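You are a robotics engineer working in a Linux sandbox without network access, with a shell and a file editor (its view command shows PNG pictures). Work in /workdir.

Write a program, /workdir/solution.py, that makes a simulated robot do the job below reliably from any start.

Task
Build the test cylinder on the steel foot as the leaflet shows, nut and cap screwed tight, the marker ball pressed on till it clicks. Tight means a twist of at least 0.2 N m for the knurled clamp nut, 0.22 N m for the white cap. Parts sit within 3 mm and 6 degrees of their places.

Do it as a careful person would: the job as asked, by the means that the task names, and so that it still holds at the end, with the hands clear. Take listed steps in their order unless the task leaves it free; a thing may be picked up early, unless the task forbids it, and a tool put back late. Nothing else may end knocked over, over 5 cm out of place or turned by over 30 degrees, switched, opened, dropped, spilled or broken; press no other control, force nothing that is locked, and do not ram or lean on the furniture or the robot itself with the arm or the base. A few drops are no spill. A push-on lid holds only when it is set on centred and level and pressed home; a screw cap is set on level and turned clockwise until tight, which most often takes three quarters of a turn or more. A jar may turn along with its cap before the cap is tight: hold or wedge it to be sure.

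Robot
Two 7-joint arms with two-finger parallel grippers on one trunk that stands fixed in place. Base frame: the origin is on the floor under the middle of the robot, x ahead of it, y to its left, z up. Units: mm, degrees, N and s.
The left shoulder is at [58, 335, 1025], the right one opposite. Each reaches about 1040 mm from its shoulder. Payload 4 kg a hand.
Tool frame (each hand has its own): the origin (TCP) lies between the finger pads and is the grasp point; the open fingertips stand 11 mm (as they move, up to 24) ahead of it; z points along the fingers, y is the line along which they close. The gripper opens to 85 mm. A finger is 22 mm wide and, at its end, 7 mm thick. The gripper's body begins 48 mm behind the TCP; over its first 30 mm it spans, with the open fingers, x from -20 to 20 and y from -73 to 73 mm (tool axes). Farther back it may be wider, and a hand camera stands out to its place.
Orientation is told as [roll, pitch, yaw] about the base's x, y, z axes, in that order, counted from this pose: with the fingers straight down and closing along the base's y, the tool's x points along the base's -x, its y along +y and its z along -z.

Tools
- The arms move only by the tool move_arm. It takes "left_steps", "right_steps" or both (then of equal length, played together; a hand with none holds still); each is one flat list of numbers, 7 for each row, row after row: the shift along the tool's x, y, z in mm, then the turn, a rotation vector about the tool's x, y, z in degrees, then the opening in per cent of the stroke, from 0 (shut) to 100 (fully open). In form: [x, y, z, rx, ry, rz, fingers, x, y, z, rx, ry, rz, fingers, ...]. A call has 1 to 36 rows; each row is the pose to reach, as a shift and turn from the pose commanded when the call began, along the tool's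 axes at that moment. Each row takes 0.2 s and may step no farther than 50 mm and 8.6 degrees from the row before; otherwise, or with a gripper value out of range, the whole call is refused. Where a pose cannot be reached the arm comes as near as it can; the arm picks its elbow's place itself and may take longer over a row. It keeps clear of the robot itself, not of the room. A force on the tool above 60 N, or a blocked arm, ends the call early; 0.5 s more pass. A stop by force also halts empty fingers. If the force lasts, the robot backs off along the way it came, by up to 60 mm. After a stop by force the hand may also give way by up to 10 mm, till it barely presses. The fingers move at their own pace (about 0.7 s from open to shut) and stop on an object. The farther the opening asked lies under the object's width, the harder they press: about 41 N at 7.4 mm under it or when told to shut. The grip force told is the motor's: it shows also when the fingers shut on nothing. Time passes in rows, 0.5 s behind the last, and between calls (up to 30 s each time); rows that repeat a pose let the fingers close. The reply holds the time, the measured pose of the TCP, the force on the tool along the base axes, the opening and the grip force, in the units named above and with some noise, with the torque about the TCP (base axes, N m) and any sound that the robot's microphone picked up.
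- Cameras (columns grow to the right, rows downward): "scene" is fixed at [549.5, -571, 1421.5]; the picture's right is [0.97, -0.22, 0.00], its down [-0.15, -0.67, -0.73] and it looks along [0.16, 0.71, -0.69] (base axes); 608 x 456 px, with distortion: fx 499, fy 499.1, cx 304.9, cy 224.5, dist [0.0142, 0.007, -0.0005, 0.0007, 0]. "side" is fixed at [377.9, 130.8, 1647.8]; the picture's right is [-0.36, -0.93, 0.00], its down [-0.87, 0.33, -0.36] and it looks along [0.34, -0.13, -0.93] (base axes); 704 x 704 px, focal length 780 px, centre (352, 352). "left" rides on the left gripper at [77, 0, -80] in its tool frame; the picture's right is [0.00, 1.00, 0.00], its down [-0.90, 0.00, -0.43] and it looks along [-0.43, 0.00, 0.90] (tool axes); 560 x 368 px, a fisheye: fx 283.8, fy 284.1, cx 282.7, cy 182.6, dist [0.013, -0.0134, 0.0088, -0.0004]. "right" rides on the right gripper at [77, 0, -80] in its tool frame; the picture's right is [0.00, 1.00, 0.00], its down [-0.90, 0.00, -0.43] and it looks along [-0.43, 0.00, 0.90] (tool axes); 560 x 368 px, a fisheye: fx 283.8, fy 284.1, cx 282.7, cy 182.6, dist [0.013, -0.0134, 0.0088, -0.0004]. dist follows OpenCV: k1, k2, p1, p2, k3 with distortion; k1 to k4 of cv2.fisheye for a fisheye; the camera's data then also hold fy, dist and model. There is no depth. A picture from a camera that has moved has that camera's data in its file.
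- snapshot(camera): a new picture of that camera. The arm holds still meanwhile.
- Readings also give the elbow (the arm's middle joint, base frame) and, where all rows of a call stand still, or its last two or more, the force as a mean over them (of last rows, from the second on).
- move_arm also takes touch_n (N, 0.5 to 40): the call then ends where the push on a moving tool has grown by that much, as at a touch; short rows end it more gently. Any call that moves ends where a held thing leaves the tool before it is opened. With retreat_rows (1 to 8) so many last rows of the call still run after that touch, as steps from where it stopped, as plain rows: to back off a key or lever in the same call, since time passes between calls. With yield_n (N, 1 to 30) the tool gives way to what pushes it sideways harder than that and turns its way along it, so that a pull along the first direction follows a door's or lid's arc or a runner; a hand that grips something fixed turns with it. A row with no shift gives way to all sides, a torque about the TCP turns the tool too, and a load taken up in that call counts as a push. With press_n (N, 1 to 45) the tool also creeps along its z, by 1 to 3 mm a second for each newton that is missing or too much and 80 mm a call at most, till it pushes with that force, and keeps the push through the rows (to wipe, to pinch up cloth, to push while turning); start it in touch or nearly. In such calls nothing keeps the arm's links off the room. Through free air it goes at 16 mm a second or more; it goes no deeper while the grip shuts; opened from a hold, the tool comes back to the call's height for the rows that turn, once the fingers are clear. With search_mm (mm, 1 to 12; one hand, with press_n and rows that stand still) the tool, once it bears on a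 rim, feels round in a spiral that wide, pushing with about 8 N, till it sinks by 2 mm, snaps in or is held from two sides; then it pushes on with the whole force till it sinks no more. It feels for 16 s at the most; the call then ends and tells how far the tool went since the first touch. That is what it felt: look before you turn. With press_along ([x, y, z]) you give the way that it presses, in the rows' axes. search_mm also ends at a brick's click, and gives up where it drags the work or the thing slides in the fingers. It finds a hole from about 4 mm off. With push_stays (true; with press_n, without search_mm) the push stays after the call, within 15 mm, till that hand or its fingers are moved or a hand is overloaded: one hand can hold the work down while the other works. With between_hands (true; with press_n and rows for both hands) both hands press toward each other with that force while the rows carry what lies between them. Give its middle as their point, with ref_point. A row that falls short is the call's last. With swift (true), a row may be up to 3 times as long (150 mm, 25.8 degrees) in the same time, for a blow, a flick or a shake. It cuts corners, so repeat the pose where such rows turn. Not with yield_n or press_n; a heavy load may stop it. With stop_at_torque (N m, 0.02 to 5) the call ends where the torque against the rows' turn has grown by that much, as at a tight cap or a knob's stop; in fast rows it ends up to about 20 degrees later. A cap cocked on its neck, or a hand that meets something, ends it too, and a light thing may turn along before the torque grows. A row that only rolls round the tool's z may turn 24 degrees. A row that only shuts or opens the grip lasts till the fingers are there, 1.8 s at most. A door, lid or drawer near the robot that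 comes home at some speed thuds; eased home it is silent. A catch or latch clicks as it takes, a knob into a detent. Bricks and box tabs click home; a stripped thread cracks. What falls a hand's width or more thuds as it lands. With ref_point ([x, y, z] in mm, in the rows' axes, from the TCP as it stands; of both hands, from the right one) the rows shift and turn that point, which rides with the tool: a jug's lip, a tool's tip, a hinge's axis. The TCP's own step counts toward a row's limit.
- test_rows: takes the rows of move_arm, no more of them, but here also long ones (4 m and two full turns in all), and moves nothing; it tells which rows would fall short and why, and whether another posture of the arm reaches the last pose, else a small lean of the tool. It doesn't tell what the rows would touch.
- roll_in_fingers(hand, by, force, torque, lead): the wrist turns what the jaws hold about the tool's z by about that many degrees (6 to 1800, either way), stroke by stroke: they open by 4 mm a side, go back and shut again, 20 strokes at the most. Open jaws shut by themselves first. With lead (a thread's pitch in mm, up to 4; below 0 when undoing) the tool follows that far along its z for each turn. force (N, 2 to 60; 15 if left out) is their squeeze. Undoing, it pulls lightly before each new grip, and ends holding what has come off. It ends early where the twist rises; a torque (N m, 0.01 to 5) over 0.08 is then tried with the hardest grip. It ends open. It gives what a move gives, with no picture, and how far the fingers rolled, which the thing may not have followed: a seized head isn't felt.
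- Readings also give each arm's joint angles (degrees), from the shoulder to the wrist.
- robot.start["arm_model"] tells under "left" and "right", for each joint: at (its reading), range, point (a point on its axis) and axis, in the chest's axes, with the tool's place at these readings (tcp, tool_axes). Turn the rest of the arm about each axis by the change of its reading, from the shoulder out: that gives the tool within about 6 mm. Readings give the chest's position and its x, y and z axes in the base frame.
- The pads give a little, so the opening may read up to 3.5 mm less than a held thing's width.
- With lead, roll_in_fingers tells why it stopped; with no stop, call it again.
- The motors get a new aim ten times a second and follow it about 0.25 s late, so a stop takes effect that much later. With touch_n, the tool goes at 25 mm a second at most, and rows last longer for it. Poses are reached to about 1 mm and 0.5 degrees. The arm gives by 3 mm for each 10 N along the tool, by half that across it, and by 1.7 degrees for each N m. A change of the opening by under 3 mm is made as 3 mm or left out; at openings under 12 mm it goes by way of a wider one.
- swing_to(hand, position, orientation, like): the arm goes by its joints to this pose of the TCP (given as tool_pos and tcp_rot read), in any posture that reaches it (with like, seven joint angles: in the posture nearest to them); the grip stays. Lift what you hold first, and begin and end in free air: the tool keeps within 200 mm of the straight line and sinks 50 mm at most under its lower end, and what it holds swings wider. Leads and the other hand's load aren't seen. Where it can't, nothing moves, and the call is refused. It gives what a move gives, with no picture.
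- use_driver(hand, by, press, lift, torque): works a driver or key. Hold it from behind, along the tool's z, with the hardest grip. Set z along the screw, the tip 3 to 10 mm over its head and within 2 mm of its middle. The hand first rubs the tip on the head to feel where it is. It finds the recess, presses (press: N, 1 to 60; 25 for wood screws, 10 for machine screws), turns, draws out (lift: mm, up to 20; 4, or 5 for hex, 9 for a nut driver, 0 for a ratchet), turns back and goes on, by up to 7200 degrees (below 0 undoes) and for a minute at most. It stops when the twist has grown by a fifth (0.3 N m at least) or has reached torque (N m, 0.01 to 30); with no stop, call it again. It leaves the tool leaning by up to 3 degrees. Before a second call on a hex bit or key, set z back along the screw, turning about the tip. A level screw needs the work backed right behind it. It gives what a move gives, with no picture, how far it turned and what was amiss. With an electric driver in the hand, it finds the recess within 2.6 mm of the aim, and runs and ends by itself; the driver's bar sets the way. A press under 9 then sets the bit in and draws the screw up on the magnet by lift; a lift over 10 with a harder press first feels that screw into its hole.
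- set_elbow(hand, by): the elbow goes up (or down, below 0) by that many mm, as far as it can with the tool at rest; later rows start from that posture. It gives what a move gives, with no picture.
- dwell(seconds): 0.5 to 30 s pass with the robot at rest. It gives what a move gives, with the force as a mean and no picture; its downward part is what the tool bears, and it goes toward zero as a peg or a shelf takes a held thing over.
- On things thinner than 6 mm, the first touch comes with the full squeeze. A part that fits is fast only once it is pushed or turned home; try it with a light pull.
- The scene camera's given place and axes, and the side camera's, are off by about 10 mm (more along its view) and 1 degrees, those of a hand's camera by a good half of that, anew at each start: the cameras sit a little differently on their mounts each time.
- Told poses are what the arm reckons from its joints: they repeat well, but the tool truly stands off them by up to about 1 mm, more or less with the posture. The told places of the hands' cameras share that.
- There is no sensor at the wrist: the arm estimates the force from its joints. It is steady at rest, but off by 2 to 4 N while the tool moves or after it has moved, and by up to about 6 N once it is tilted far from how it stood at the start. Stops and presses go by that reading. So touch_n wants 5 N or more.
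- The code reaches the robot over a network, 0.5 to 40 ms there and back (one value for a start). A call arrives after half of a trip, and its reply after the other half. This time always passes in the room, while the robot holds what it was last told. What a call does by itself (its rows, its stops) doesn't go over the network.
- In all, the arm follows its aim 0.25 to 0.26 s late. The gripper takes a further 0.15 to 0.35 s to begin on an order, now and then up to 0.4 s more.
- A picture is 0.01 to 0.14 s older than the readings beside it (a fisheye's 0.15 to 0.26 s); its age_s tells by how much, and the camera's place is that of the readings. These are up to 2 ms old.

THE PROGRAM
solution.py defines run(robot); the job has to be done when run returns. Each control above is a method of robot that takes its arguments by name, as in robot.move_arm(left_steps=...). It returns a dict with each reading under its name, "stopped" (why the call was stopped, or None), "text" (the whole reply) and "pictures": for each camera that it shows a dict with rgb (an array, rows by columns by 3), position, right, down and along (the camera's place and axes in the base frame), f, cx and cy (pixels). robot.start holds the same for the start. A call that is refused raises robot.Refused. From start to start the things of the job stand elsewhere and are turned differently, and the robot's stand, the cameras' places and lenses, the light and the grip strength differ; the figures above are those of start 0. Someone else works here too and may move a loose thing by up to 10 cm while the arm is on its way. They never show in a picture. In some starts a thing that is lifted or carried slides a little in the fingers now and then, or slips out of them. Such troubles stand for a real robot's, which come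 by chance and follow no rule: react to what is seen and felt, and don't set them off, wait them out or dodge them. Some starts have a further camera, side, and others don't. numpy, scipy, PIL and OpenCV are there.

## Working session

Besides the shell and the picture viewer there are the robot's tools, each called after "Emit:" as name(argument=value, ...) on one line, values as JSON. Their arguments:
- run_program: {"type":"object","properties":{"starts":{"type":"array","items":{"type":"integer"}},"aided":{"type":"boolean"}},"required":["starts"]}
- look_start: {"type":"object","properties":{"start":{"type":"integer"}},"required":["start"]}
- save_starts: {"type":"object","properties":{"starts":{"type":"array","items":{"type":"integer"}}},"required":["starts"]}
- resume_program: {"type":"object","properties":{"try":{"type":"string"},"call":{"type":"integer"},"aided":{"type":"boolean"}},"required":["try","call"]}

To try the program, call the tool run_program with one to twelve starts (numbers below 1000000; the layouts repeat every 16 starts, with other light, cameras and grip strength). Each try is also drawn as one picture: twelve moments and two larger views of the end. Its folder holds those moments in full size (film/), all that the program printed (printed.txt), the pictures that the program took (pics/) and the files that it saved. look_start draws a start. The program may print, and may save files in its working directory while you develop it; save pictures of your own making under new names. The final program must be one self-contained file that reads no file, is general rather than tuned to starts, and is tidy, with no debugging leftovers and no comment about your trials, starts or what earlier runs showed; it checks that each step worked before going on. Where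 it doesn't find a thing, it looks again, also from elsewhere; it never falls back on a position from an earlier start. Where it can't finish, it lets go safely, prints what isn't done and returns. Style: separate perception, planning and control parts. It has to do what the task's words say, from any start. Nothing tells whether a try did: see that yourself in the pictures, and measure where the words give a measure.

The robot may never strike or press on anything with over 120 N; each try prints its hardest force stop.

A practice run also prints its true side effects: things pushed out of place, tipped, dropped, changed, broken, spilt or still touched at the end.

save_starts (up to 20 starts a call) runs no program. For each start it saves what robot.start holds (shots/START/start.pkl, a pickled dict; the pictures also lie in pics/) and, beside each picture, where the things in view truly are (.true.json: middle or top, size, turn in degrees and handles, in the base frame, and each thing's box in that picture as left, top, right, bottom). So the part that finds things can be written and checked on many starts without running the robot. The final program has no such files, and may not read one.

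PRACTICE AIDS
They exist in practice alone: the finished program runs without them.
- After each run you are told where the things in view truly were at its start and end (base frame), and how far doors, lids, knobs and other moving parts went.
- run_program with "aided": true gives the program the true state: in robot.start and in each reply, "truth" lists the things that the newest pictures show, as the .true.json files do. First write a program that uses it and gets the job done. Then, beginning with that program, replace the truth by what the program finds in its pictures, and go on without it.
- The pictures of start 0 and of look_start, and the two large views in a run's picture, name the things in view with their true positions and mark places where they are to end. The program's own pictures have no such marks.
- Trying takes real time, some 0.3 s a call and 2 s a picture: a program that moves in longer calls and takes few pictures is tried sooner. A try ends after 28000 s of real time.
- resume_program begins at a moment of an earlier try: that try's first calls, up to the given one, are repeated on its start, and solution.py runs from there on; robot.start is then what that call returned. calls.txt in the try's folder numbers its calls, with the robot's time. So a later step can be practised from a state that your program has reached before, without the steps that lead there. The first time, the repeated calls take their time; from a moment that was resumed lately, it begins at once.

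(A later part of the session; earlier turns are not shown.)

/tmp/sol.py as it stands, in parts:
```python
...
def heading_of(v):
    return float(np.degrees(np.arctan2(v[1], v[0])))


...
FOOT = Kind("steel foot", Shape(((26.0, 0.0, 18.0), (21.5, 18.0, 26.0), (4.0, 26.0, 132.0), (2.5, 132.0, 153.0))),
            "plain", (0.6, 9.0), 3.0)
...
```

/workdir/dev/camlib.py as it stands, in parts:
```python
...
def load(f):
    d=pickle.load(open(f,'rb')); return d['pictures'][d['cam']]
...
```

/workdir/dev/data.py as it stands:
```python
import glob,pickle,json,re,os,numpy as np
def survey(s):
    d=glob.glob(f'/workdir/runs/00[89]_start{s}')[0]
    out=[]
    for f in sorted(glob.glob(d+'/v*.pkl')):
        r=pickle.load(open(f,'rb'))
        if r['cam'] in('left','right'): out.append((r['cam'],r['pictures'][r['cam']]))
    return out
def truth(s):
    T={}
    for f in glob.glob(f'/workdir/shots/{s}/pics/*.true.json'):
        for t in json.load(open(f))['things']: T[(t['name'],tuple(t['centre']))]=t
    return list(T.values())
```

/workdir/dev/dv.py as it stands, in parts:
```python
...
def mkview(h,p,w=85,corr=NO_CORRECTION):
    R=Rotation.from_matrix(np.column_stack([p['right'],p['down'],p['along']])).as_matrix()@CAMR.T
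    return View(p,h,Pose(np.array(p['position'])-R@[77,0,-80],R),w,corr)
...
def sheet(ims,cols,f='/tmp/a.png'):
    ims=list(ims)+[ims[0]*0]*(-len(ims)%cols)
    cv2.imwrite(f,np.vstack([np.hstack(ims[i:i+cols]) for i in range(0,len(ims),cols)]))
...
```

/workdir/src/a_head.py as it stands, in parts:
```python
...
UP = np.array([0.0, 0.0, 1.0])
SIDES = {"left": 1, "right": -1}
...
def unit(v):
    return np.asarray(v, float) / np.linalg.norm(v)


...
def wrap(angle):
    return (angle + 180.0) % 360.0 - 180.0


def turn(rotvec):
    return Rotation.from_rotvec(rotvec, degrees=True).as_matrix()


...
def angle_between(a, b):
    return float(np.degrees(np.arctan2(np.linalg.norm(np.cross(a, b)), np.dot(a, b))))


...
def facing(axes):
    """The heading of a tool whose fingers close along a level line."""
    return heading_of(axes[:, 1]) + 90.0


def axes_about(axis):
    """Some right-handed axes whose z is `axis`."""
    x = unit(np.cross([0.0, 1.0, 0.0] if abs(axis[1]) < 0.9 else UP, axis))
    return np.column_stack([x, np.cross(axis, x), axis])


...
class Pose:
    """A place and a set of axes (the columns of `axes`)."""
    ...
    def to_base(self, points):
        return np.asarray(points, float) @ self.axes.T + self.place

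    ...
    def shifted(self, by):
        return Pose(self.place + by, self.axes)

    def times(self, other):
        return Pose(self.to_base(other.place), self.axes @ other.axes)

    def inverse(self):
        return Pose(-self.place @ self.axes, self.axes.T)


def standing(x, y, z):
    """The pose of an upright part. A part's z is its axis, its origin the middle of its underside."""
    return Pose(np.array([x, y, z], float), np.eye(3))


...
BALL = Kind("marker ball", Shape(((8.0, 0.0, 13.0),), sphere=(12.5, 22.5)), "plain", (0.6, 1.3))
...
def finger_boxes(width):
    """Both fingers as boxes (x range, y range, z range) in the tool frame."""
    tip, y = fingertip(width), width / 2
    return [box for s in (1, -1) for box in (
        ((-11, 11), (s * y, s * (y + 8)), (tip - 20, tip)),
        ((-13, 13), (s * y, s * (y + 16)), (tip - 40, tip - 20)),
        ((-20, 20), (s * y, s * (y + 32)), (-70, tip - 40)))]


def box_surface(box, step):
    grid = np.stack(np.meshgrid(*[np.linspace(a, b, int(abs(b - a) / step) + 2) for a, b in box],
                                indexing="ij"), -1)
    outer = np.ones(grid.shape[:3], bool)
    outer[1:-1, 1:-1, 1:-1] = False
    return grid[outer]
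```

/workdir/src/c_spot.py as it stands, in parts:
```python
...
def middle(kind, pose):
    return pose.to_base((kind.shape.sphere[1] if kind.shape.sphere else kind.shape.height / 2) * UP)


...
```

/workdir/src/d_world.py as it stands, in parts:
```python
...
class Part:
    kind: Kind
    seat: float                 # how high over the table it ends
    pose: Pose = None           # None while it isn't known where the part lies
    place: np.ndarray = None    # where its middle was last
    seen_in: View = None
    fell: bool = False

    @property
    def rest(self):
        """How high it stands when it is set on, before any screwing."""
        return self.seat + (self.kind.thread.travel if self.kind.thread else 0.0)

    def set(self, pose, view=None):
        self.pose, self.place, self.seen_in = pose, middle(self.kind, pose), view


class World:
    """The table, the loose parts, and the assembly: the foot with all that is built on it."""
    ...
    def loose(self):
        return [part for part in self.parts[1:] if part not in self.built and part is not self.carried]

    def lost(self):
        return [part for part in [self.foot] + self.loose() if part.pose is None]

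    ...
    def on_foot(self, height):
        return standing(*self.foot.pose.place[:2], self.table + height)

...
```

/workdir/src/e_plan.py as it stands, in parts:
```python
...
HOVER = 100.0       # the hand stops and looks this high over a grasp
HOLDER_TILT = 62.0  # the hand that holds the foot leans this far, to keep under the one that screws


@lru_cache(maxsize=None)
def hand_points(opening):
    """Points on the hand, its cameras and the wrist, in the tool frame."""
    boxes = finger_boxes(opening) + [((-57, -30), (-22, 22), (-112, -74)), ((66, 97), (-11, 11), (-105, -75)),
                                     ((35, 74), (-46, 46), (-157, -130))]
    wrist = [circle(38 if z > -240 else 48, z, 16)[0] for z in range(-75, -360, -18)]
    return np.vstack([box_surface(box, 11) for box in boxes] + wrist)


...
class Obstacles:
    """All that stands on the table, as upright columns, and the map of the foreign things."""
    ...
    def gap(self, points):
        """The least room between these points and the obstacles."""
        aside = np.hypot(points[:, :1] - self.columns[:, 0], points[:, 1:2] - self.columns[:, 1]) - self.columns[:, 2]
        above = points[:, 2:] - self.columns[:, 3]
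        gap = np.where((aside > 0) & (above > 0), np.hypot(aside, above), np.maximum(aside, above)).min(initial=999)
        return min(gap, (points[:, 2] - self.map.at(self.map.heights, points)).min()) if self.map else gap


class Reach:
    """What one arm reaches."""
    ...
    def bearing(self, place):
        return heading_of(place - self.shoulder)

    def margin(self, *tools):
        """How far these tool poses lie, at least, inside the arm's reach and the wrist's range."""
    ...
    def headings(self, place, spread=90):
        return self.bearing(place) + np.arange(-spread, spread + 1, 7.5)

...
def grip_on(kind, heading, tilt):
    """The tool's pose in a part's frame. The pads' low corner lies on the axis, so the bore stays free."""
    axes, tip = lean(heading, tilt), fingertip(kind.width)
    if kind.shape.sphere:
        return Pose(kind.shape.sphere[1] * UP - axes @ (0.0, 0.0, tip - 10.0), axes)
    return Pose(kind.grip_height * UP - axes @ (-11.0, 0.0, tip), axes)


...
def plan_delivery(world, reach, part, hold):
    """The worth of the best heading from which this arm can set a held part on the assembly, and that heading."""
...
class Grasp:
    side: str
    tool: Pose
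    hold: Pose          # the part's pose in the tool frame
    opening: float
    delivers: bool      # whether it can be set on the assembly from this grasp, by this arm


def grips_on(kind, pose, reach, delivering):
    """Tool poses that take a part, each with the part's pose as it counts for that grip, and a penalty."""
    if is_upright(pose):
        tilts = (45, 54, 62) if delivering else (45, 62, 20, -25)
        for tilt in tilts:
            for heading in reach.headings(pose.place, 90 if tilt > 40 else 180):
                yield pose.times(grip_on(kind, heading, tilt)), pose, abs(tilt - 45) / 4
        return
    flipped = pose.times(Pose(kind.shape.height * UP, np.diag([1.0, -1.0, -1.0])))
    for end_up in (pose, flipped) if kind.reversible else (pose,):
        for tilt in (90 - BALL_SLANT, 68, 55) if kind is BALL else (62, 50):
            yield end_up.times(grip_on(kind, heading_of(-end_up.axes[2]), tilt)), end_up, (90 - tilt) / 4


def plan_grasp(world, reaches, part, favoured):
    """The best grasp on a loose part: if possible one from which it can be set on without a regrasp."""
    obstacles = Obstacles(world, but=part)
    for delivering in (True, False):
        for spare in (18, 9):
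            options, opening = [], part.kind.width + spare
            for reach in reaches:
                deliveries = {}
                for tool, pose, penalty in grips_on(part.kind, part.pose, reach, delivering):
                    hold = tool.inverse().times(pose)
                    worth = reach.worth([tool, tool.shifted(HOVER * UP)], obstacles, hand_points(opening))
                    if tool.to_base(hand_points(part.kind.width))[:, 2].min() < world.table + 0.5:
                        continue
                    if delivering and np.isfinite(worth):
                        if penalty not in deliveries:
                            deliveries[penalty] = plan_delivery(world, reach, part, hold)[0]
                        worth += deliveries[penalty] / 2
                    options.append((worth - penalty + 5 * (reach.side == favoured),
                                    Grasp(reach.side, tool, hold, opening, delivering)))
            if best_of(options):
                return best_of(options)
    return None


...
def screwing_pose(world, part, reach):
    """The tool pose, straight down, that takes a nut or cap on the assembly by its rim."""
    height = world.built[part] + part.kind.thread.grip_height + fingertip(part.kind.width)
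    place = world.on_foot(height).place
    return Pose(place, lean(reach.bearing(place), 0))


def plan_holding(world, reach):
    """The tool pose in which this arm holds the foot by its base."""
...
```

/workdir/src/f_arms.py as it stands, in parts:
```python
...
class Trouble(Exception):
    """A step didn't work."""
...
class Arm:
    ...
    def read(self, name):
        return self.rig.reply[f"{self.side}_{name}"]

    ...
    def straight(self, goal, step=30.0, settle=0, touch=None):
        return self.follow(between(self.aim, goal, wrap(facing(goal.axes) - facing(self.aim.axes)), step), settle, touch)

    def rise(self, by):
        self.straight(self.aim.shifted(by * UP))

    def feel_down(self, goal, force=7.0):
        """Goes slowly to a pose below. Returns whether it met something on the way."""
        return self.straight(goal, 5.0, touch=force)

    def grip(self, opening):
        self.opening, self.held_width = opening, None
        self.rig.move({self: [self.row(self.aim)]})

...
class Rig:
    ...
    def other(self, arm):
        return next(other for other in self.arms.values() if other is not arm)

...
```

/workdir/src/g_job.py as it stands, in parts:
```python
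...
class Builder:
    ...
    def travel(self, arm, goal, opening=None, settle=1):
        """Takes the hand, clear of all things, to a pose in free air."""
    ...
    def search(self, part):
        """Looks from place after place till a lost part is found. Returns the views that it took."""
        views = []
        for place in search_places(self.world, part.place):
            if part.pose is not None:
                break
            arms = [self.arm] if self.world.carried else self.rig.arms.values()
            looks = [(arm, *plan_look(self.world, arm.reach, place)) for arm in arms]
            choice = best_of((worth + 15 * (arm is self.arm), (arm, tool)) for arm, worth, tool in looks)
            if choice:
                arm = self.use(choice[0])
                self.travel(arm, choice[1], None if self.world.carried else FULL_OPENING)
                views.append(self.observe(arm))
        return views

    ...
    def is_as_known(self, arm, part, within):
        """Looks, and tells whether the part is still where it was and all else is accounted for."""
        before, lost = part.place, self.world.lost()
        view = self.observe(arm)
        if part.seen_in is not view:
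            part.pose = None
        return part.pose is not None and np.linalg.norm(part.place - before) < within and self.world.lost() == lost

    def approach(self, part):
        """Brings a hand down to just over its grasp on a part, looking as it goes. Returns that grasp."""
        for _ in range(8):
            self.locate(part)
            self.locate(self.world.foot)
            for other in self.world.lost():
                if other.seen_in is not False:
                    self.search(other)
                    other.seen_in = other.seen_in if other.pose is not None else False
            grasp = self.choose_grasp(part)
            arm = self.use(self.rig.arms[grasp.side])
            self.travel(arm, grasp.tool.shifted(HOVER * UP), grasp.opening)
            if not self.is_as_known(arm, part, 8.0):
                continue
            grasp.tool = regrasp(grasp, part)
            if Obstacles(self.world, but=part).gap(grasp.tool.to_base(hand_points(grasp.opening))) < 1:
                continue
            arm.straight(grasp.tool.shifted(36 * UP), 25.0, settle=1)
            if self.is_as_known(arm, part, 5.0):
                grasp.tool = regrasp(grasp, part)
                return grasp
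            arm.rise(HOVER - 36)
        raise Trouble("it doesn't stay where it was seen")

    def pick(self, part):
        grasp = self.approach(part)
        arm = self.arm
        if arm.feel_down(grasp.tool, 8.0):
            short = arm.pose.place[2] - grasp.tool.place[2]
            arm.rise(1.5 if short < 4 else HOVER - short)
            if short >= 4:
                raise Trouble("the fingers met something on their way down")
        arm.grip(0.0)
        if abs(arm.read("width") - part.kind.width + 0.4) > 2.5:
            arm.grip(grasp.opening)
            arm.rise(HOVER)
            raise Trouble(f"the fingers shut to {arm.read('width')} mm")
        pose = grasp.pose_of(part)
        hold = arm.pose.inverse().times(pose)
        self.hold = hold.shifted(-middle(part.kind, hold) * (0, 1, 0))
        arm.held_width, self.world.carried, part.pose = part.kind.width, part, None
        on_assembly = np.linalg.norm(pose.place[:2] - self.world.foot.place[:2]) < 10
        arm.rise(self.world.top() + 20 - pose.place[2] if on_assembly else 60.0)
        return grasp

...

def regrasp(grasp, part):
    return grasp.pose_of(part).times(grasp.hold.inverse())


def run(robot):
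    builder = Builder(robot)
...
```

```bash
cd /workdir; python3 - <<'E'
p='src/a_head.py'; s=open(p).read()
s=s.replace('''    x = unit(np.cross([0.0, 1.0, 0.0] if abs(axis[1]) < 0.9 else UP, axis))''','''    x = unit(np.cross(UP if abs(axis[2]) < 0.9 else [0.0, 1.0, 0.0], axis))''')
open(p,'w').write(s)
p='src/e_plan.py'; s=open(p).read()
s=s.replace('''    tool: Pose
    hold: Pose          # the part's pose in the tool frame
''','''    grip: Pose          # the tool's pose in the frame of the part as it lies
    hold: Pose          # the part's pose in the tool frame, with the end up that is to be up
''')
s=s.replace('''Grasp(reach.side, tool, hold, opening, delivering)''','''Grasp(reach.side, part.pose.inverse().times(tool), hold, opening, delivering)''')
open(p,'w').write(s)
p='src/d_world.py'; s=open(p).read()
s=s.replace('''    fell: bool = False
''','''    sought: bool = False        # whether a search has been made since it was last seen
    fell: bool = False
''')
s=s.replace('''self.pose, self.place, self.seen_in = pose, middle(self.kind, pose), view''','''self.pose, self.place, self.seen_in, self.sought = pose, middle(self.kind, pose), view, False''')
open(p,'w').write(s)
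p='src/g_job.py'; s=open(p).read()
s=s.replace('''        views = []
        for place in search_places''','''        views, part.sought = [], part.pose is None
        for place in search_places''')
s=s.replace('''                if other.seen_in is not False:
                    self.search(other)
                    other.seen_in = other.seen_in if other.pose is not None else False
''','''                if not other.sought:
                    self.search(other)
''')
s=s.replace('''        before, lost = part.place, self.world.lost()
        view = self.observe(arm)
        if part.seen_in is not view:
            part.pose = None
        return part.pose is not None and np.linalg.norm(part.place - before) < within and self.world.lost() == lost
''','''        before, lost = part.pose, set(self.world.lost())
        if self.observe(arm) is not part.seen_in:
            part.pose = None
        return (lost >= set(self.world.lost()) and np.linalg.norm(part.pose.place - before.place) < within
                and angle_between(part.pose.axes[:, 2], before.axes[:, 2]) < 15)
''')
s=s.replace('''self.travel(arm, grasp.tool.shifted(HOVER * UP), grasp.opening)''','''self.travel(arm, part.pose.times(grasp.grip).shifted(HOVER * UP), grasp.opening)''')
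s=s.replace('''            grasp.tool = regrasp(grasp, part)
            if Obstacles(self.world, but=part).gap(grasp.tool.to_base(hand_points(grasp.opening))) < 1:
                continue
            arm.straight(grasp.tool.shifted(36 * UP), 25.0, settle=1)
            if self.is_as_known(arm, part, 5.0):
                grasp.tool = regrasp(grasp, part)
                return grasp
''','''            tool = part.pose.times(grasp.grip)
            if Obstacles(self.world, but=part).gap(tool.to_base(hand_points(grasp.opening))) < 1:
                continue
            arm.straight(tool.shifted(36 * UP), 25.0, settle=1)
            if self.is_as_known(arm, part, 5.0):
                return grasp
''')
s=s.replace('''        arm = self.arm
        if arm.feel_down(grasp.tool, 8.0):
            short = arm.pose.place[2] - grasp.tool.place[2]
''','''        arm, tool = self.arm, part.pose.times(grasp.grip)
        if arm.feel_down(tool, 8.0):
            short = arm.pose.place[2] - tool.place[2]
''')
s=s.replace('''        if abs(arm.read("width") - part.kind.width + 0.4) > 2.5:
            arm.grip(grasp.opening)
            arm.rise(HOVER)
            raise Trouble(f"the fingers shut to {arm.read('width')} mm")
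        pose = grasp.pose_of(part)
''','''        if not -3.5 < arm.read("width") - part.kind.width < 1.5:
            arm.grip(grasp.opening)
            arm.rise(HOVER)
            raise Trouble("the fingers didn't shut on it")
        pose = tool.times(grasp.hold)
''')
s=s.replace('''def regrasp(grasp, part):
    return grasp.pose_of(part).times(grasp.hold.inverse())


''','')
open(p,'w').write(s)
E
cat > dev/mock.py <<'E'
"""Kinematic stand-in for the robot, with perception replaced by truth: checks planning and row limits."""
import sys; sys.path.insert(0,'/workdir/dev')
from dv import *
import time,io,contextlib
WW=pickle.load(open('/tmp/W.pkl','rb'))
class Refused(Exception): pass
class Mock:
    Refused=Refused
    def __init__(s,n):
        s.start=pickle.load(open(f'/workdir/shots/{n}/start.pkl','rb')); s.r=dict(s.start); s.t=0; s.n=n; s.calls=0; s.mingap=999; s.minreach=999
        s.P={h:Pose(np.array(s.start[h+'_tool_pos']),Rotation.from_euler('xyz',s.start[h+'_tcp_rot'],degrees=True).as_matrix()@np.diag([-1.,1,-1])) for h in SIDES}
        s.wind={h:SIDES[h]*s.start[h+'_joint angles'][6] for h in SIDES}; s.b=None; s.turn=0; s.maxwind=0
    def snapshot(s,camera): return {'pictures':{camera:None}}
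    def swing_to(s,**k): print('SWING'); return s.r
    def move_arm(s,touch_n=None,**k):
        s.r=r=dict(s.r); r['stopped']=None; r['text']=''; s.calls+=1; w=s.b.world; dt=0
        for h in SIDES:
            if h+'_steps' not in k: continue
            rows=np.array(k[h+'_steps']).reshape(-1,7); assert 1<=len(rows)<=36; prev=np.zeros(7); P0=s.P[h]; arm=s.b.rig.arms[h]; t=0
            for row in rows:
                d=row-prev; roll=not np.any(row[[0,1,3,4]])
                assert np.linalg.norm(d[:3])<=50 and np.linalg.norm(d[3:6])<=(24.01 if roll else 8.6) and 0<=row[6]<=100.001,(row,prev)
                P=P0.times(Pose(row[:3],turn(row[3:6]))); t+=max(.2,np.linalg.norm(d[3:6])/65)
                s.wind[h]-=wrap(facing(P.axes)-facing(s.P[h].axes))-(arm.reach.bearing(P.place)-arm.reach.bearing(s.P[h].place)); s.P[h]=P; prev=row
                if w.map is not None:
                    s.minreach=min(s.minreach,arm.reach.margin(P)); s.maxwind=max(s.maxwind,abs(s.wind[h]))
                    if np.linalg.norm(d[:3])>10: s.mingap=min(s.mingap,Obstacles(w).gap(P.to_base(hand_points(round(r[h+'_width'])))))
                if touch_n and w.carried:
                    q=P.times(s.b.hold).place; on=np.linalg.norm(q[:2]-w.foot.place[:2])<5; z=w.table+(w.carried.rest if on else 0)
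                    if q[2]<z: s.P[h]=P.shifted((z-q[2])*UP); r['stopped']='as was asked'; r['text']='snap' if w.carried.kind is BALL else ''; break
                if roll and row[6]*.85<r[h+'_width']-1 and abs(d[5])>0: s.turn+=d[5]
            dt=max(dt,t); op=rows[-1,6]*.85; P=s.P[h]; wd=op
            for p in w.parts:
                if p is w.carried and arm is s.b.arm: wd=max(wd,p.kind.width)
                elif p in w.built:
                    if p.kind.thread and abs(P.place[2]-w.table-w.built[p]-30)<8 and np.linalg.norm(P.place[:2]-w.foot.place[:2])<3: wd=max(wd,p.kind.width)
                elif p.pose is not None and p is not w.carried and np.linalg.norm(P.place[:2]-p.place[:2])<30 and P.place[2]<w.table+p.kind.grip_height+45: wd=max(wd,p.kind.width)
            r[h+'_width']=wd; r[h+'_tool_pos']=P.place; r[h+'_tcp_rot']=Rotation.from_matrix(P.axes@np.diag([-1.,1,-1])).as_euler('xyz',degrees=True)
            r[h+'_joint angles']=[0,0,0,0,0,0,SIDES[h]*s.wind[h]]
            r[h+'_torque']=[0,0,.7 if op<wd-1 and arm is s.b.arm and s.turn>(2100 if wd<30 else 3800) else 0]
        s.t+=dt+.5; return r
def play(n,jig=None):
    m=Mock(n); mounts,table,poses,mp=WW[n]; T=truth(n)
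    def survey_(w,views):
        w.table=table
        for p,q in zip(w.parts,poses):
            q=q or standing(*[t for t in T if t['name']==p.kind.name][0]['centre'][:2],table)
            p.set(q)
        if jig: jig(w)
        return mounts
    def observe(w,view,in_hand=()):
        for p in [w.foot]+w.loose():
            if p.pose is not None: p.seen_in=view
    sol.World.survey=survey_; sol.World.observe=observe; sol.World.sight_past=lambda *a:None
    sol.World.find_on_foot=lambda w,v,p:w.on_foot(w.built[p]); sol.hold_in=lambda v,k,h:h; sol.Arm.look=lambda a:object()
    sol.TableMap=lambda *a:mp
    log=[]; G=sol.plan_grasp
    def pg(w,r,p,f):
        g=G(w,r,p,f)
        if g:
            t=p.pose.times(g.grip); log.append('%s%d/%d%s'%(g.side[0],angle_between(t.axes[:,2],-UP),Obstacles(w,but=p).gap(t.to_base(hand_points(g.opening))),'' if g.delivers else '!'))
        return g
    sol.plan_grasp=pg; B=sol.Builder
    def mk(robot): m.b=B(robot); return m.b
    sol.Builder=mk; t0=time.time(); out=io.StringIO()
    try:
        with contextlib.redirect_stdout(out): sol.run(m)
    finally: sol.Builder=B; sol.plan_grasp=G
    print(n,'sim %.0f calls %d cpu %.0f gap %.0f reach %.0f wind %.0f'%(m.t,m.calls,time.time()-t0,m.mingap,m.minreach,m.maxwind),' '.join(log),[l for l in out.getvalue().split('\n') if l and 'tightened' not in l and 'is built' not in l][:3])
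if __name__=='__main__':
    for n in map(int,sys.argv[1:]) if sys.argv[1:] else range(16): play(n)
E
python3 dev/mock.py
```

```text
0 sim 437 calls 235 cpu 3 gap 12 reach 48 wind 176 l45/23 l45/18 r45/22 r45/28 r45/65 r45/20 r45/37 r54/123 l45/33 r0/268 []
1 sim 435 calls 235 cpu 3 gap 12 reach 29 wind 185 r45/32 r45/40 r45/152 r45/85 l45/19 l45/22 l45/20 r45/386 r45/35 l0/64 []
2 sim 166 calls 100 cpu 2 gap 10 reach 29 wind 98 l45/21 l45/19 l45/24 l45/38 l54/10 l45/21 l45/25 ['knurled clamp nut: no hand can hold the foot', 'knurled clamp nut: no hand can hold the foot', 'knurled clamp nut: no hand can hold the foot']
3 sim 431 calls 233 cpu 3 gap 12 reach 19 wind 153 r45/20 r45/19 r45/19 l45/20 l45/22 l45/58 l45/20 l45/44 l45/121 l0/31 []
4 sim 439 calls 234 cpu 3 gap 12 reach -2 wind 165 r45/23 r45/142 r45/14 l45/19 l45/56 l54/50 l45/83 r45/119 r45/28 r0/66 []
5 sim 431 calls 234 cpu 3 gap 12 reach -26 wind 164 r45/20 r45/20 r45/94 r45/21 r45/47 r45/35 r45/21 r45/92 r45/52 r0/195 []
6 sim 429 calls 232 cpu 3 gap 12 reach 31 wind 166 l45/20 l45/28 l45/22 l45/22 l45/23 l45/22 l45/39 l45/19 l45/55 l0/158 []
7 sim 433 calls 234 cpu 2 gap 12 reach 11 wind 161 r45/26 r45/24 r45/29 r45/22 l45/34 l45/146 l45/164 r45/94 r45/134 r0/411 []
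8 sim 442 calls 235 cpu 3 gap 9 reach 13 wind 181 r45/25 r45/28 r45/21 r45/27 r45/40 r45/32 r45/102 l45/61 l45/333 r0/21 []
9 sim 433 calls 233 cpu 2 gap 12 reach 33 wind 180 l45/23 l45/19 l45/58 l45/27 l45/12 l45/19 l45/39 r45/130 r45/17 r0/239 []
10 sim 426 calls 234 cpu 2 gap 12 reach 16 wind 156 l45/28 l45/22 l45/17 l45/44 l45/28 l45/61 l45/35 l45/13 l45/177 r0/12 []
11 sim 418 calls 222 cpu 2 gap 12 reach -7 wind 183 r45/23 r45/25 r45/106 r45/17 r45/115 r45/47 r45/57 r45/24 r54/139 ['marker ball: no hand can get at it', 'marker ball: no hand can get at it', 'marker ball: no hand can get at it']
12 sim 439 calls 234 cpu 3 gap 12 reach 24 wind 174 l45/19 l45/33 r45/31 r45/19 r45/20 r45/39 r45/31 r45/151 r62/18 l0/54 []
13 sim 447 calls 236 cpu 3 gap 12 reach -7 wind 170 r45/30 r45/40 r45/23 r45/20 l45/76 l45/103 l45/68 r45/163 r45/21 l0/90 []
14 sim 439 calls 234 cpu 2 gap 12 reach 12 wind 152 l45/110 l45/21 l45/25 l45/12 l45/37 l45/21 l45/136 r62/126 r62/115 l0/100 []
15 sim 436 calls 234 cpu 2 gap 12 reach 33 wind 181 r45/47 r45/20 r45/20 r45/21 l45/63 l45/22 r45/26 r45/114 r45/90 r0/250 []
```

```bash
cd /workdir; cat > /tmp/t6.py <<'E'
import sys; sys.path.insert(0,'/workdir/dev')
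from dv import *
WW=pickle.load(open('/tmp/W.pkl','rb'))
R={h:Reach(h,np.array([58,335*S,1025.])) for h,S in SIDES.items()}
def world(n,built):
    m,table,poses,mp=WW[n]; w=World(); w.table=table; w.map=mp
    for p,q in zip(w.parts,poses):
        if q: p.set(q)
    for p in w.parts[1:1+built]: w.built[p]=p.seat
    return w
if __name__=='__main__':
    w=world(2,7); print(w.foot.place,[(p.kind.name,p.place) for p in w.loose()]); ob=Obstacles(w,but=w.foot)
    for h in R['right'].headings(w.foot.place,22.5):
        for tilt in (62,66):
            t=w.foot.pose.times(grip_on(FOOT,h,tilt)); print(round(h),tilt,round(R['right'].margin(t)),round(R['right'].margin(t.shifted(200*UP))),round(ob.gap(t.to_base(hand_points(76)))),round(t.to_base(hand_points(52))[:,2].min()-w.table,1),end=' | ')
        print()
    w=world(11,9); p=w.parts[-1]; print(w.foot.place,p.place,heading_of(p.pose.axes[:,2]))
    for r in R.values():
        for t,pose,pen in grips_on(BALL,p.pose,r,True): print(r.side,pen,r.margin(t),r.margin(t.shifted(100*UP)),Obstacles(w,but=p).gap(t.to_base(hand_points(43))),t.to_base(hand_points(25))[:,2].min()-w.table,plan_delivery(w,r,p,t.inverse().times(pose)))
    for n in range(16):
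        w=world(n,9); p=w.parts[-1]; print(n,w.foot.place[:2].round(),[round(np.linalg.norm((w.foot.place-r.shoulder)[:2])) for r in R.values()],[round(np.linalg.norm((p.place-r.shoulder)[:2])) for r in R.values()],[round(r.margin(screwing_pose(w,w.parts[9],r))) for r in R.values()])
E
python3 /tmp/t6.py
```

```text
[673.1  436.54 816.7 ] [('wooden sleeve', array([ 635.21, -173.19,  808.2 ])), ('white cap', array([594.58, 424.2 , 755.2 ])), ('marker ball', array([647.27, 156.44, 752.7 ]))]
29 62 -13 -8 -1 3.0 | 29 66 -7 3 -3 -0.6 | 
36 62 3 8 -1 3.0 | 36 66 10 20 -5 -0.6 | 
44 62 13 18 -5 3.0 | 44 66 20 31 -7 -0.6 | 
51 62 17 22 -5 3.0 | 51 66 24 35 -8 -0.6 | 
59 62 13 18 -5 3.0 | 59 66 20 31 -8 -0.6 | 
66 62 3 8 -5 3.0 | 66 66 10 20 -8 -0.6 | 
74 62 -13 -8 -6 3.0 | 74 66 -7 3 -8 -0.6 | 
[ 723.59 -136.51  815.7 ] [706.89   9.03 751.7 ] 97.74918591501137
left 2.0 -0.8850189205875267 -14.500725936728259 63.46903262511664 2.5 (29.999999999999996, np.float64(-35.31364422820371))
left 5.5 40.81537906294034 27.760979164788182 86.40795749187839 0.1359018856437615 (30.0, np.float64(-35.31364422820371))
left 8.75 72.34776467137203 62.52417551993085 108.19376436190967 -1.4039607390186575 (29.999999999999996, np.float64(-35.31364422820371))
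right 2.0 -9.150602116555433 -22.616191655595344 63.46903262511664 2.5 (30.0, np.float64(16.605741448255557))
right 5.5 -39.03432556679036 -50.749614075517684 86.40795749187839 0.1359018856437615 (30.0, np.float64(16.605741448255557))
right 8.75 -70.22694264027803 -78.31321246410914 108.19376436190967 -1.4039607390186575 (30.0, np.float64(16.605741448255557))
0 [647. 149.] [618, 763] [819, 602] [77, -62]
1 [649.  66.] [650, 714] [599, 828] [47, -15]
2 [673. 437.] [623, 987] [616, 767] [72, -280]
3 [589. -79.] [673, 589] [678, 709] [24, 105]
4 [559. 177.] [526, 716] [672, 680] [156, -17]
5 [687.  57.] [687, 741] [881, 699] [11, -41]
6 [586. -45.] [650, 602] [600, 809] [46, 92]
7 [667. 198.] [624, 809] [910, 634] [72, -106]
8 [602. -89.] [689, 597] [792, 636] [9, 97]
9 [590. 246.] [540, 788] [675, 591] [151, -86]
10 [659. -51.] [714, 665] [741, 601] [-15, 33]
11 [ 724. -137.] [816, 695] [726, 734] [-113, 4]
12 [613.  53.] [622, 677] [534, 725] [73, 21]
13 [560.  82.] [562, 652] [542, 792] [131, 45]
14 [633. 447.] [586, 971] [604, 848] [107, -265]
15 [551. 262.] [498, 774] [670, 598] [164, -73]
```

```bash
cd /workdir; python3 - <<'E'
p='src/a_head.py'; s=open(p).read()
old=s[s.index("    return [box for s in (1, -1)"):s.index("def box_surface")]
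s=s.replace(old,'''    return [box for s in (1, -1) for box in (
        ((-11, 11), (s * y, s * (y + 8)), (tip - 38, tip)),
        ((-8, 8), (s * y, s * (y + 12)), (tip - 30, tip - 14)),
        ((-13.5, 13.5), (s * y, s * (y + 17)), (tip - 44, tip - 30)),
        ((-13.5, 13.5), (s * y, s * (y + 32)), (-75, tip - 44)),
        ((-20, 20), (s * (y - 6), s * (y + 14)), (-75, tip - 39)))]


''')
open(p,'w').write(s)
p='src/e_plan.py'; s=open(p).read()
s=s.replace("abs(tilt - 45) / 4","abs(tilt - 45) / 1.5").replace("(90 - tilt) / 4","(90 - tilt) / 2").replace("5 * (reach.side == favoured)","4 * (reach.side == favoured)")
s=s.replace('''                    hold = tool.inverse().times(pose)
                    worth = reach.worth([tool, tool.shifted(HOVER * UP)], obstacles, hand_points(opening))
                    if tool.to_base(hand_points(part.kind.width))[:, 2].min() < world.table + 0.5:
                        continue
''','''                    lowest = tool.to_base(hand_points(part.kind.width))[:, 2].min() - world.table
                    if lowest < -2:
                        continue
                    tool = tool.shifted(max(0.0, 1.5 - lowest) * UP)
                    hold = tool.inverse().times(pose)
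                    worth = reach.worth([tool, tool.shifted(HOVER * UP)], obstacles, hand_points(opening))
''')
s=s.replace("hand_points(76)","hand_points(HOLDER_OPENING)").replace('''to keep under the one that screws
''','''to keep under the one that screws
HOLDER_OPENING = 66.0
''')
open(p,'w').write(s)
p='src/g_job.py'; s=open(p).read()
s=s.replace("76.0","HOLDER_OPENING"); open(p,'w').write(s)
E
cat > /tmp/t7.py <<'E'
import sys; sys.path.insert(0,'/workdir/dev')
from dv import *
m=pickle.load(open('/tmp/W.pkl','rb'))[0][0]; ims=[]
for d,n,wd in [('003',26,24),('003',1,54),('006',16,52),('007',33,51)]:
    r=pickle.load(open(f'/workdir/runs/{d}_start0/v{n:03d}.pkl','rb')); v=mkview(r['cam'],r['pictures'][r['cam']],wd,m[r['cam']])
    im=v.rgb.clip(0,255).astype(np.uint8)[...,::-1].copy(); cv2.drawContours(im,cv2.findContours(v.hidden,cv2.RETR_LIST,cv2.CHAIN_APPROX_NONE)[0],-1,(255,0,255),1); ims.append(im[190:])
sheet(ims,2)
E
python3 /tmp/t7.py; python3 dev/mock.py 2 11 14 12
```

```text
2 sim 166 calls 100 cpu 2 gap 10 reach 37 wind 98 l45/21 l45/22 l45/20 l45/38 l45/10 l45/24 l45/27 ['knurled clamp nut: no hand can hold the foot', 'knurled clamp nut: no hand can hold the foot', 'knurled clamp nut: no hand can hold the foot']
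11 sim 437 calls 235 cpu 3 gap 7 reach -18 wind 183 r45/23 r45/25 r45/108 r45/16 r45/116 r45/49 r45/57 r45/21 l45/177 l14/86 []
14 sim 454 calls 236 cpu 3 gap 7 reach 13 wind 152 l45/110 l45/19 l45/25 l45/12 l45/37 l45/21 l45/137 l45/131 l45/87 l0/100 []
12 sim 438 calls 234 cpu 3 gap 7 reach 26 wind 174 l45/24 l45/38 r45/36 r45/21 r45/20 r45/39 r45/31 r45/152 r45/14 l0/58 []
```

View /tmp/a.png

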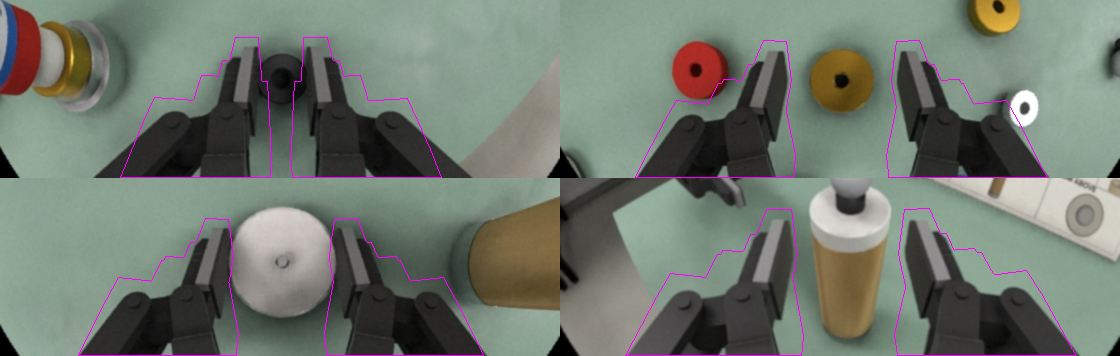

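```bash
cd /workdir; sed -i 's/((-20, 20), (s \* (y - 6), s \* (y + 14)), (-75, tip - 39))/((-20, 20), (s * y, s * (y + 14)), (-75, tip - 40))/' src/a_head.py; cat > /tmp/t8.py <<'E'
import sys; sys.path.insert(0,'/tmp')
from t6 import *
for n in range(16):
    w=world(n,7); ob=Obstacles(w,but=w.foot); r=min(R.values(),key=lambda r:r.margin(screwing_pose(w,w.parts[7],r))); t=plan_holding(w,r)
    print(n,r.side,t and (round(facing(t.axes)-r.bearing(t.place)),round(ob.gap(t.to_base(hand_points(66)))),round(r.margin(t))),end='; ')
w=world(2,7); ob=Obstacles(w,but=w.foot); print()
for h in R['right'].headings(w.foot.place,22.5):
    for tilt,z in ((62,0),(60,0),(62,4),(62,8)):
        t=w.foot.pose.times(grip_on(FOOT,h,tilt)).shifted(z*UP); print(round(h),tilt,z,round(R['right'].margin(t)),round(ob.gap(t.to_base(hand_points(66))),1),round(ob.gap(t.to_base(hand_points(60))),1),end=' | ')
    print()
E
python3 /tmp/t8.py
```

```text
0 right (0, 76, 206); 1 right (0, 118, 159); 2 right None; 3 left (0, 59, 120); 4 right (0, 90, 161); 5 right (0, 131, 185); 6 left (0, 48, 97); 7 right (0, 130, 191); 8 left (0, 82, 135); 9 right (0, 172, 211); 10 left (0, 34, 158); 11 left (0, 21, 185); 12 right (0, 49, 123); 13 right (0, 125, 100); 14 right (0, 48, 32); 15 right (0, 194, 217); 
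29 62 0 -13 -1.8 -1.7 | 29 60 0 -16 0.0 -0.6 | 29 62 4 -12 0.7 0.7 | 29 62 8 -12 1.0 1.0 | 
36 62 0 3 -1.8 -2.3 | 36 60 0 -1 0.0 -0.6 | 36 62 4 4 2.2 1.7 | 36 62 8 5 2.7 3.5 | 
44 62 0 13 -3.2 -2.3 | 44 60 0 9 -2.7 -1.4 | 44 62 4 14 -2.7 -1.9 | 44 62 8 15 1.3 0.6 | 
51 62 0 17 -6.7 -5.9 | 51 60 0 13 -5.2 -5.5 | 51 62 4 17 -2.7 -3.4 | 51 62 8 18 1.3 0.6 | 
59 62 0 13 -6.7 -6.3 | 59 60 0 9 -5.2 -6.0 | 59 62 4 14 -2.7 -3.4 | 59 62 8 15 1.3 0.6 | 
66 62 0 3 -6.0 -3.1 | 66 60 0 -1 -5.2 -2.9 | 66 62 4 4 -2.7 -2.9 | 66 62 8 5 0.9 0.6 | 
74 62 0 -13 -3.7 -0.9 | 74 60 0 -16 -3.7 -0.9 | 74 62 4 -12 -1.6 -0.6 | 74 62 8 -12 1.4 1.7 | 
```

```bash
cd /workdir; ls -la . src dev; wc -l src/*; cat src/a_head.py
```

```text
.:
total 40
drwxr-xr-x  8 agent agent 4096 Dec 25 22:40 .
drwxr-xr-x 22 root  root  4096 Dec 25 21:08 ..
drwxr-xr-x  2 agent agent 4096 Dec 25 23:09 dev
drwxr-xr-x  2 agent agent 4096 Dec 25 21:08 pics
drwxr-xr-x 24 agent agent 4096 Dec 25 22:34 runs
drwxr-xr-x 18 agent agent 4096 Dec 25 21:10 shots
-rw-r--r--  1 agent agent 6198 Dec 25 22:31 solution.py
drwxr-xr-x  2 agent agent 4096 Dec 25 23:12 src
drwxr-xr-x  3 agent agent 4096 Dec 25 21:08 start0

dev:
total 72
drwxr-xr-x 2 agent agent 4096 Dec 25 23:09 .
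drwxr-xr-x 8 agent agent 4096 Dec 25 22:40 ..
-rw-r--r-- 1 agent agent 1904 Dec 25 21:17 camlib.py
-rw-r--r-- 1 agent agent  502 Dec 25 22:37 data.py
-rw-r--r-- 1 agent agent 1417 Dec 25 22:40 dv.py
-rw-r--r-- 1 agent agent 1798 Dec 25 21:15 e1.py
-rw-r--r-- 1 agent agent 1915 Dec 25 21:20 e2.py
-rw-r--r-- 1 agent agent 1416 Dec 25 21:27 e3.py
-rw-r--r-- 1 agent agent 2094 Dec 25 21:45 e4.py
-rw-r--r-- 1 agent agent 2595 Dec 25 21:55 e5.py
-rw-r--r-- 1 agent agent 2764 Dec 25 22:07 e6.py
-rw-r--r-- 1 agent agent  953 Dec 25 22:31 e7.py
-rw-r--r-- 1 agent agent 4806 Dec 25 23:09 mock.py
-rw-r--r-- 1 agent agent  803 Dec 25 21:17 mont.py
-rw-r--r-- 1 agent agent 2568 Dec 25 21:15 xlib.py
-rw-r--r-- 1 agent agent 1915 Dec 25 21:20 xplan.py
-rw-r--r-- 1 agent agent  762 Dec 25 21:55 xtr.py

src:
total 96
drwxr-xr-x 2 agent agent  4096 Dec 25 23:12 .
drwxr-xr-x 8 agent agent  4096 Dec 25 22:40 ..
-rw-r--r-- 1 agent agent  6869 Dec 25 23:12 a_head.py
-rw-r--r-- 1 agent agent 11916 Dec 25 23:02 b_view.py
-rw-r--r-- 1 agent agent 11348 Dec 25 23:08 c_spot.py
-rw-r--r-- 1 agent agent 10166 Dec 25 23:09 d_world.py
-rw-r--r-- 1 agent agent 13225 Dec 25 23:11 e_plan.py
-rw-r--r-- 1 agent agent  7317 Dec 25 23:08 f_arms.py
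-rw-r--r-- 1 agent agent 19866 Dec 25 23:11 g_job.py
  195 src/a_head.py
  221 src/b_view.py
  246 src/c_spot.py
  196 src/d_world.py
  265 src/e_plan.py
  162 src/f_arms.py
  432 src/g_job.py
 1717 total
"""Builds the test cylinder on its steel foot.

The file has four parts: the kit's and the hand's geometry, perception (pictures to poses),
planning (poses to grasps and ways) and control (the arms, and the steps of the job).
Lengths are in mm and angles in degrees, in the robot's base frame unless said otherwise.
"""
from dataclasses import dataclass
from functools import lru_cache

import cv2
import numpy as np
from scipy.optimize import least_squares, linear_sum_assignment
from scipy.spatial.transform import Rotation

# ======================================================================================
# Geometry
# ======================================================================================

UP = np.array([0.0, 0.0, 1.0])
SIDES = {"left": 1, "right": -1}
NOMINAL_TABLE = 740.0           # only seeds the calibration, which measures the table's height


def unit(v):
    return np.asarray(v, float) / np.linalg.norm(v)


def level(heading):
    """The level unit vector with this heading."""
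    return np.array([np.cos(np.radians(heading)), np.sin(np.radians(heading)), 0.0])


def heading_of(v):
    return float(np.degrees(np.arctan2(v[1], v[0])))


def wrap(angle):
    return (angle + 180.0) % 360.0 - 180.0


def turn(rotvec):
    return Rotation.from_rotvec(rotvec, degrees=True).as_matrix()


def rotvec_of(matrix):
    return Rotation.from_matrix(matrix).as_rotvec(degrees=True)


def angle_between(a, b):
    return float(np.degrees(np.arctan2(np.linalg.norm(np.cross(a, b)), np.dot(a, b))))


def lean(heading, tilt):
    """Tool axes with the fingers `tilt` off straight down toward `heading`, the camera on top."""
    c, s = np.cos(np.radians(tilt)), np.sin(np.radians(tilt))
    x, z = c * level(heading) + s * UP, s * level(heading) - c * UP
    return np.column_stack([x, np.cross(z, x), z])


def facing(axes):
    """The heading of a tool whose fingers close along a level line."""
    return heading_of(axes[:, 1]) + 90.0


def axes_about(axis):
    """Some right-handed axes whose z is `axis`."""
    x = unit(np.cross(UP if abs(axis[2]) < 0.9 else [0.0, 1.0, 0.0], axis))
    return np.column_stack([x, np.cross(axis, x), axis])


@dataclass(frozen=True)
class Pose:
    """A place and a set of axes (the columns of `axes`)."""
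    place: np.ndarray
    axes: np.ndarray

    def to_base(self, points):
        return np.asarray(points, float) @ self.axes.T + self.place

    def to_own(self, points):
        return (np.asarray(points, float) - self.place) @ self.axes

    def shifted(self, by):
        return Pose(self.place + by, self.axes)

    def times(self, other):
        return Pose(self.to_base(other.place), self.axes @ other.axes)

    def inverse(self):
        return Pose(-self.place @ self.axes, self.axes.T)


def standing(x, y, z):
    """The pose of an upright part. A part's z is its axis, its origin the middle of its underside."""
    return Pose(np.array([x, y, z], float), np.eye(3))


@dataclass(frozen=True)
class Shape:
    """A solid of revolution: cylinders (radius, bottom, top), a bore and a sphere (radius, centre)."""
    tiers: tuple
    bore: float = 0.0
    sphere: tuple = ()

    @property
    def radius(self):
        return max([tier[0] for tier in self.tiers] + list(self.sphere[:1]))

    @property
    def height(self):
        return max([tier[2] for tier in self.tiers] + [sum(self.sphere)])

    def raised(self, by):
        return tuple((r, low + by, high + by) for r, low, high in self.tiers)


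@dataclass(frozen=True)
class Thread:
    pitch: float
    travel: float               # from resting on the thread's start to seated
    tight: float                # N m
    grip_height: float          # where the fingertips take it to turn it
    squeeze: float              # how far under its width they shut: they slip before the thread suffers


@dataclass(frozen=True)
class Kind:
    name: str
    shape: Shape
    hue: str                    # the colour class of its pixels
    shade: tuple                # its top's brightness over the table's: least, most
    grip_height: float = 2.0    # where the low corner of the pads takes it
    thread: Thread = None

    @property
    def width(self):
        return 2 * self.shape.radius

    @property
    def reversible(self):
        return len(self.shape.tiers) == 1 and not self.shape.sphere


def ring(diameter, height):
    return Shape(((diameter / 2, 0.0, height),), bore=4.5)


ANY_SHADE = (0.0, 9.0)
FOOT = Kind("steel foot", Shape(((26.0, 0.0, 18.0), (21.5, 18.0, 26.0), (4.0, 26.0, 132.0), (2.5, 132.0, 153.0))),
            "plain", (0.6, 9.0), 3.0)
BRASS = Kind("brass weight", ring(38, 15), "yellow", ANY_SHADE)
WHITE = Kind("white spacer", ring(28, 20), "plain", (1.1, 9.0))
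RED = Kind("red damper", ring(38, 14), "red", ANY_SHADE)
BLUE = Kind("blue logger", ring(38, 20), "blue", ANY_SHADE)
BLACK = Kind("black spacer", ring(24, 15), "plain", (0.0, 0.55))
NUT = Kind("knurled clamp nut", Shape(((9.0, 0.0, 5.0), (13.0, 5.0, 15.0)), bore=4.2), "plain", (0.6, 9.0),
           thread=Thread(1.25, 7.2, 0.2, 5.0, 26.0))
SLEEVE = Kind("wooden sleeve", Shape(((26.0, 0.0, 136.0),), bore=22.0), "yellow", ANY_SHADE, 108.0)
CAP = Kind("white cap", Shape(((21.5, 0.0, 7.0), (26.0, 7.0, 22.0), (3.0, 22.0, 30.0))), "plain", (1.1, 9.0), 8.0,
           Thread(0.8, 3.2, 0.22, 9.0, 2.7))
BALL = Kind("marker ball", Shape(((8.0, 0.0, 13.0),), sphere=(12.5, 22.5)), "plain", (0.6, 1.3))
BALL_SLANT = 8.0                # how far the axis of the lying ball rises from its socket
KINDS = (FOOT, BRASS, WHITE, RED, BLUE, BLACK, NUT, SLEEVE, CAP, BALL)

# The leaflet's steps: each part, and how high over the foot's underside it ends.
LEAFLET = ((FOOT, 0), (BRASS, 26), (WHITE, 41), (RED, 61), (BLUE, 75), (BLACK, 95), (BRASS, 110),
           (NUT, 125), (SLEEVE, 18), (CAP, 147), (BALL, 169))

FULL_OPENING = 85.0


def fingertip(width):
    """How far the fingertips stand ahead of the TCP at this opening; the fingers swing on an arc."""
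    return 24.2 - 57.15 * (1 - np.sqrt(1 - ((width / 2 - 6) / 57.15) ** 2))


def finger_boxes(width):
    """Both fingers as boxes (x range, y range, z range) in the tool frame."""
    tip, y = fingertip(width), width / 2
    return [box for s in (1, -1) for box in (
        ((-11, 11), (s * y, s * (y + 8)), (tip - 38, tip)),
        ((-8, 8), (s * y, s * (y + 12)), (tip - 30, tip - 14)),
        ((-13.5, 13.5), (s * y, s * (y + 17)), (tip - 44, tip - 30)),
        ((-13.5, 13.5), (s * y, s * (y + 32)), (-75, tip - 44)),
        ((-20, 20), (s * y, s * (y + 14)), (-75, tip - 40)))]


def box_surface(box, step):
    grid = np.stack(np.meshgrid(*[np.linspace(a, b, int(abs(b - a) / step) + 2) for a, b in box],
                                indexing="ij"), -1)
    outer = np.ones(grid.shape[:3], bool)
    outer[1:-1, 1:-1, 1:-1] = False
    return grid[outer]
```

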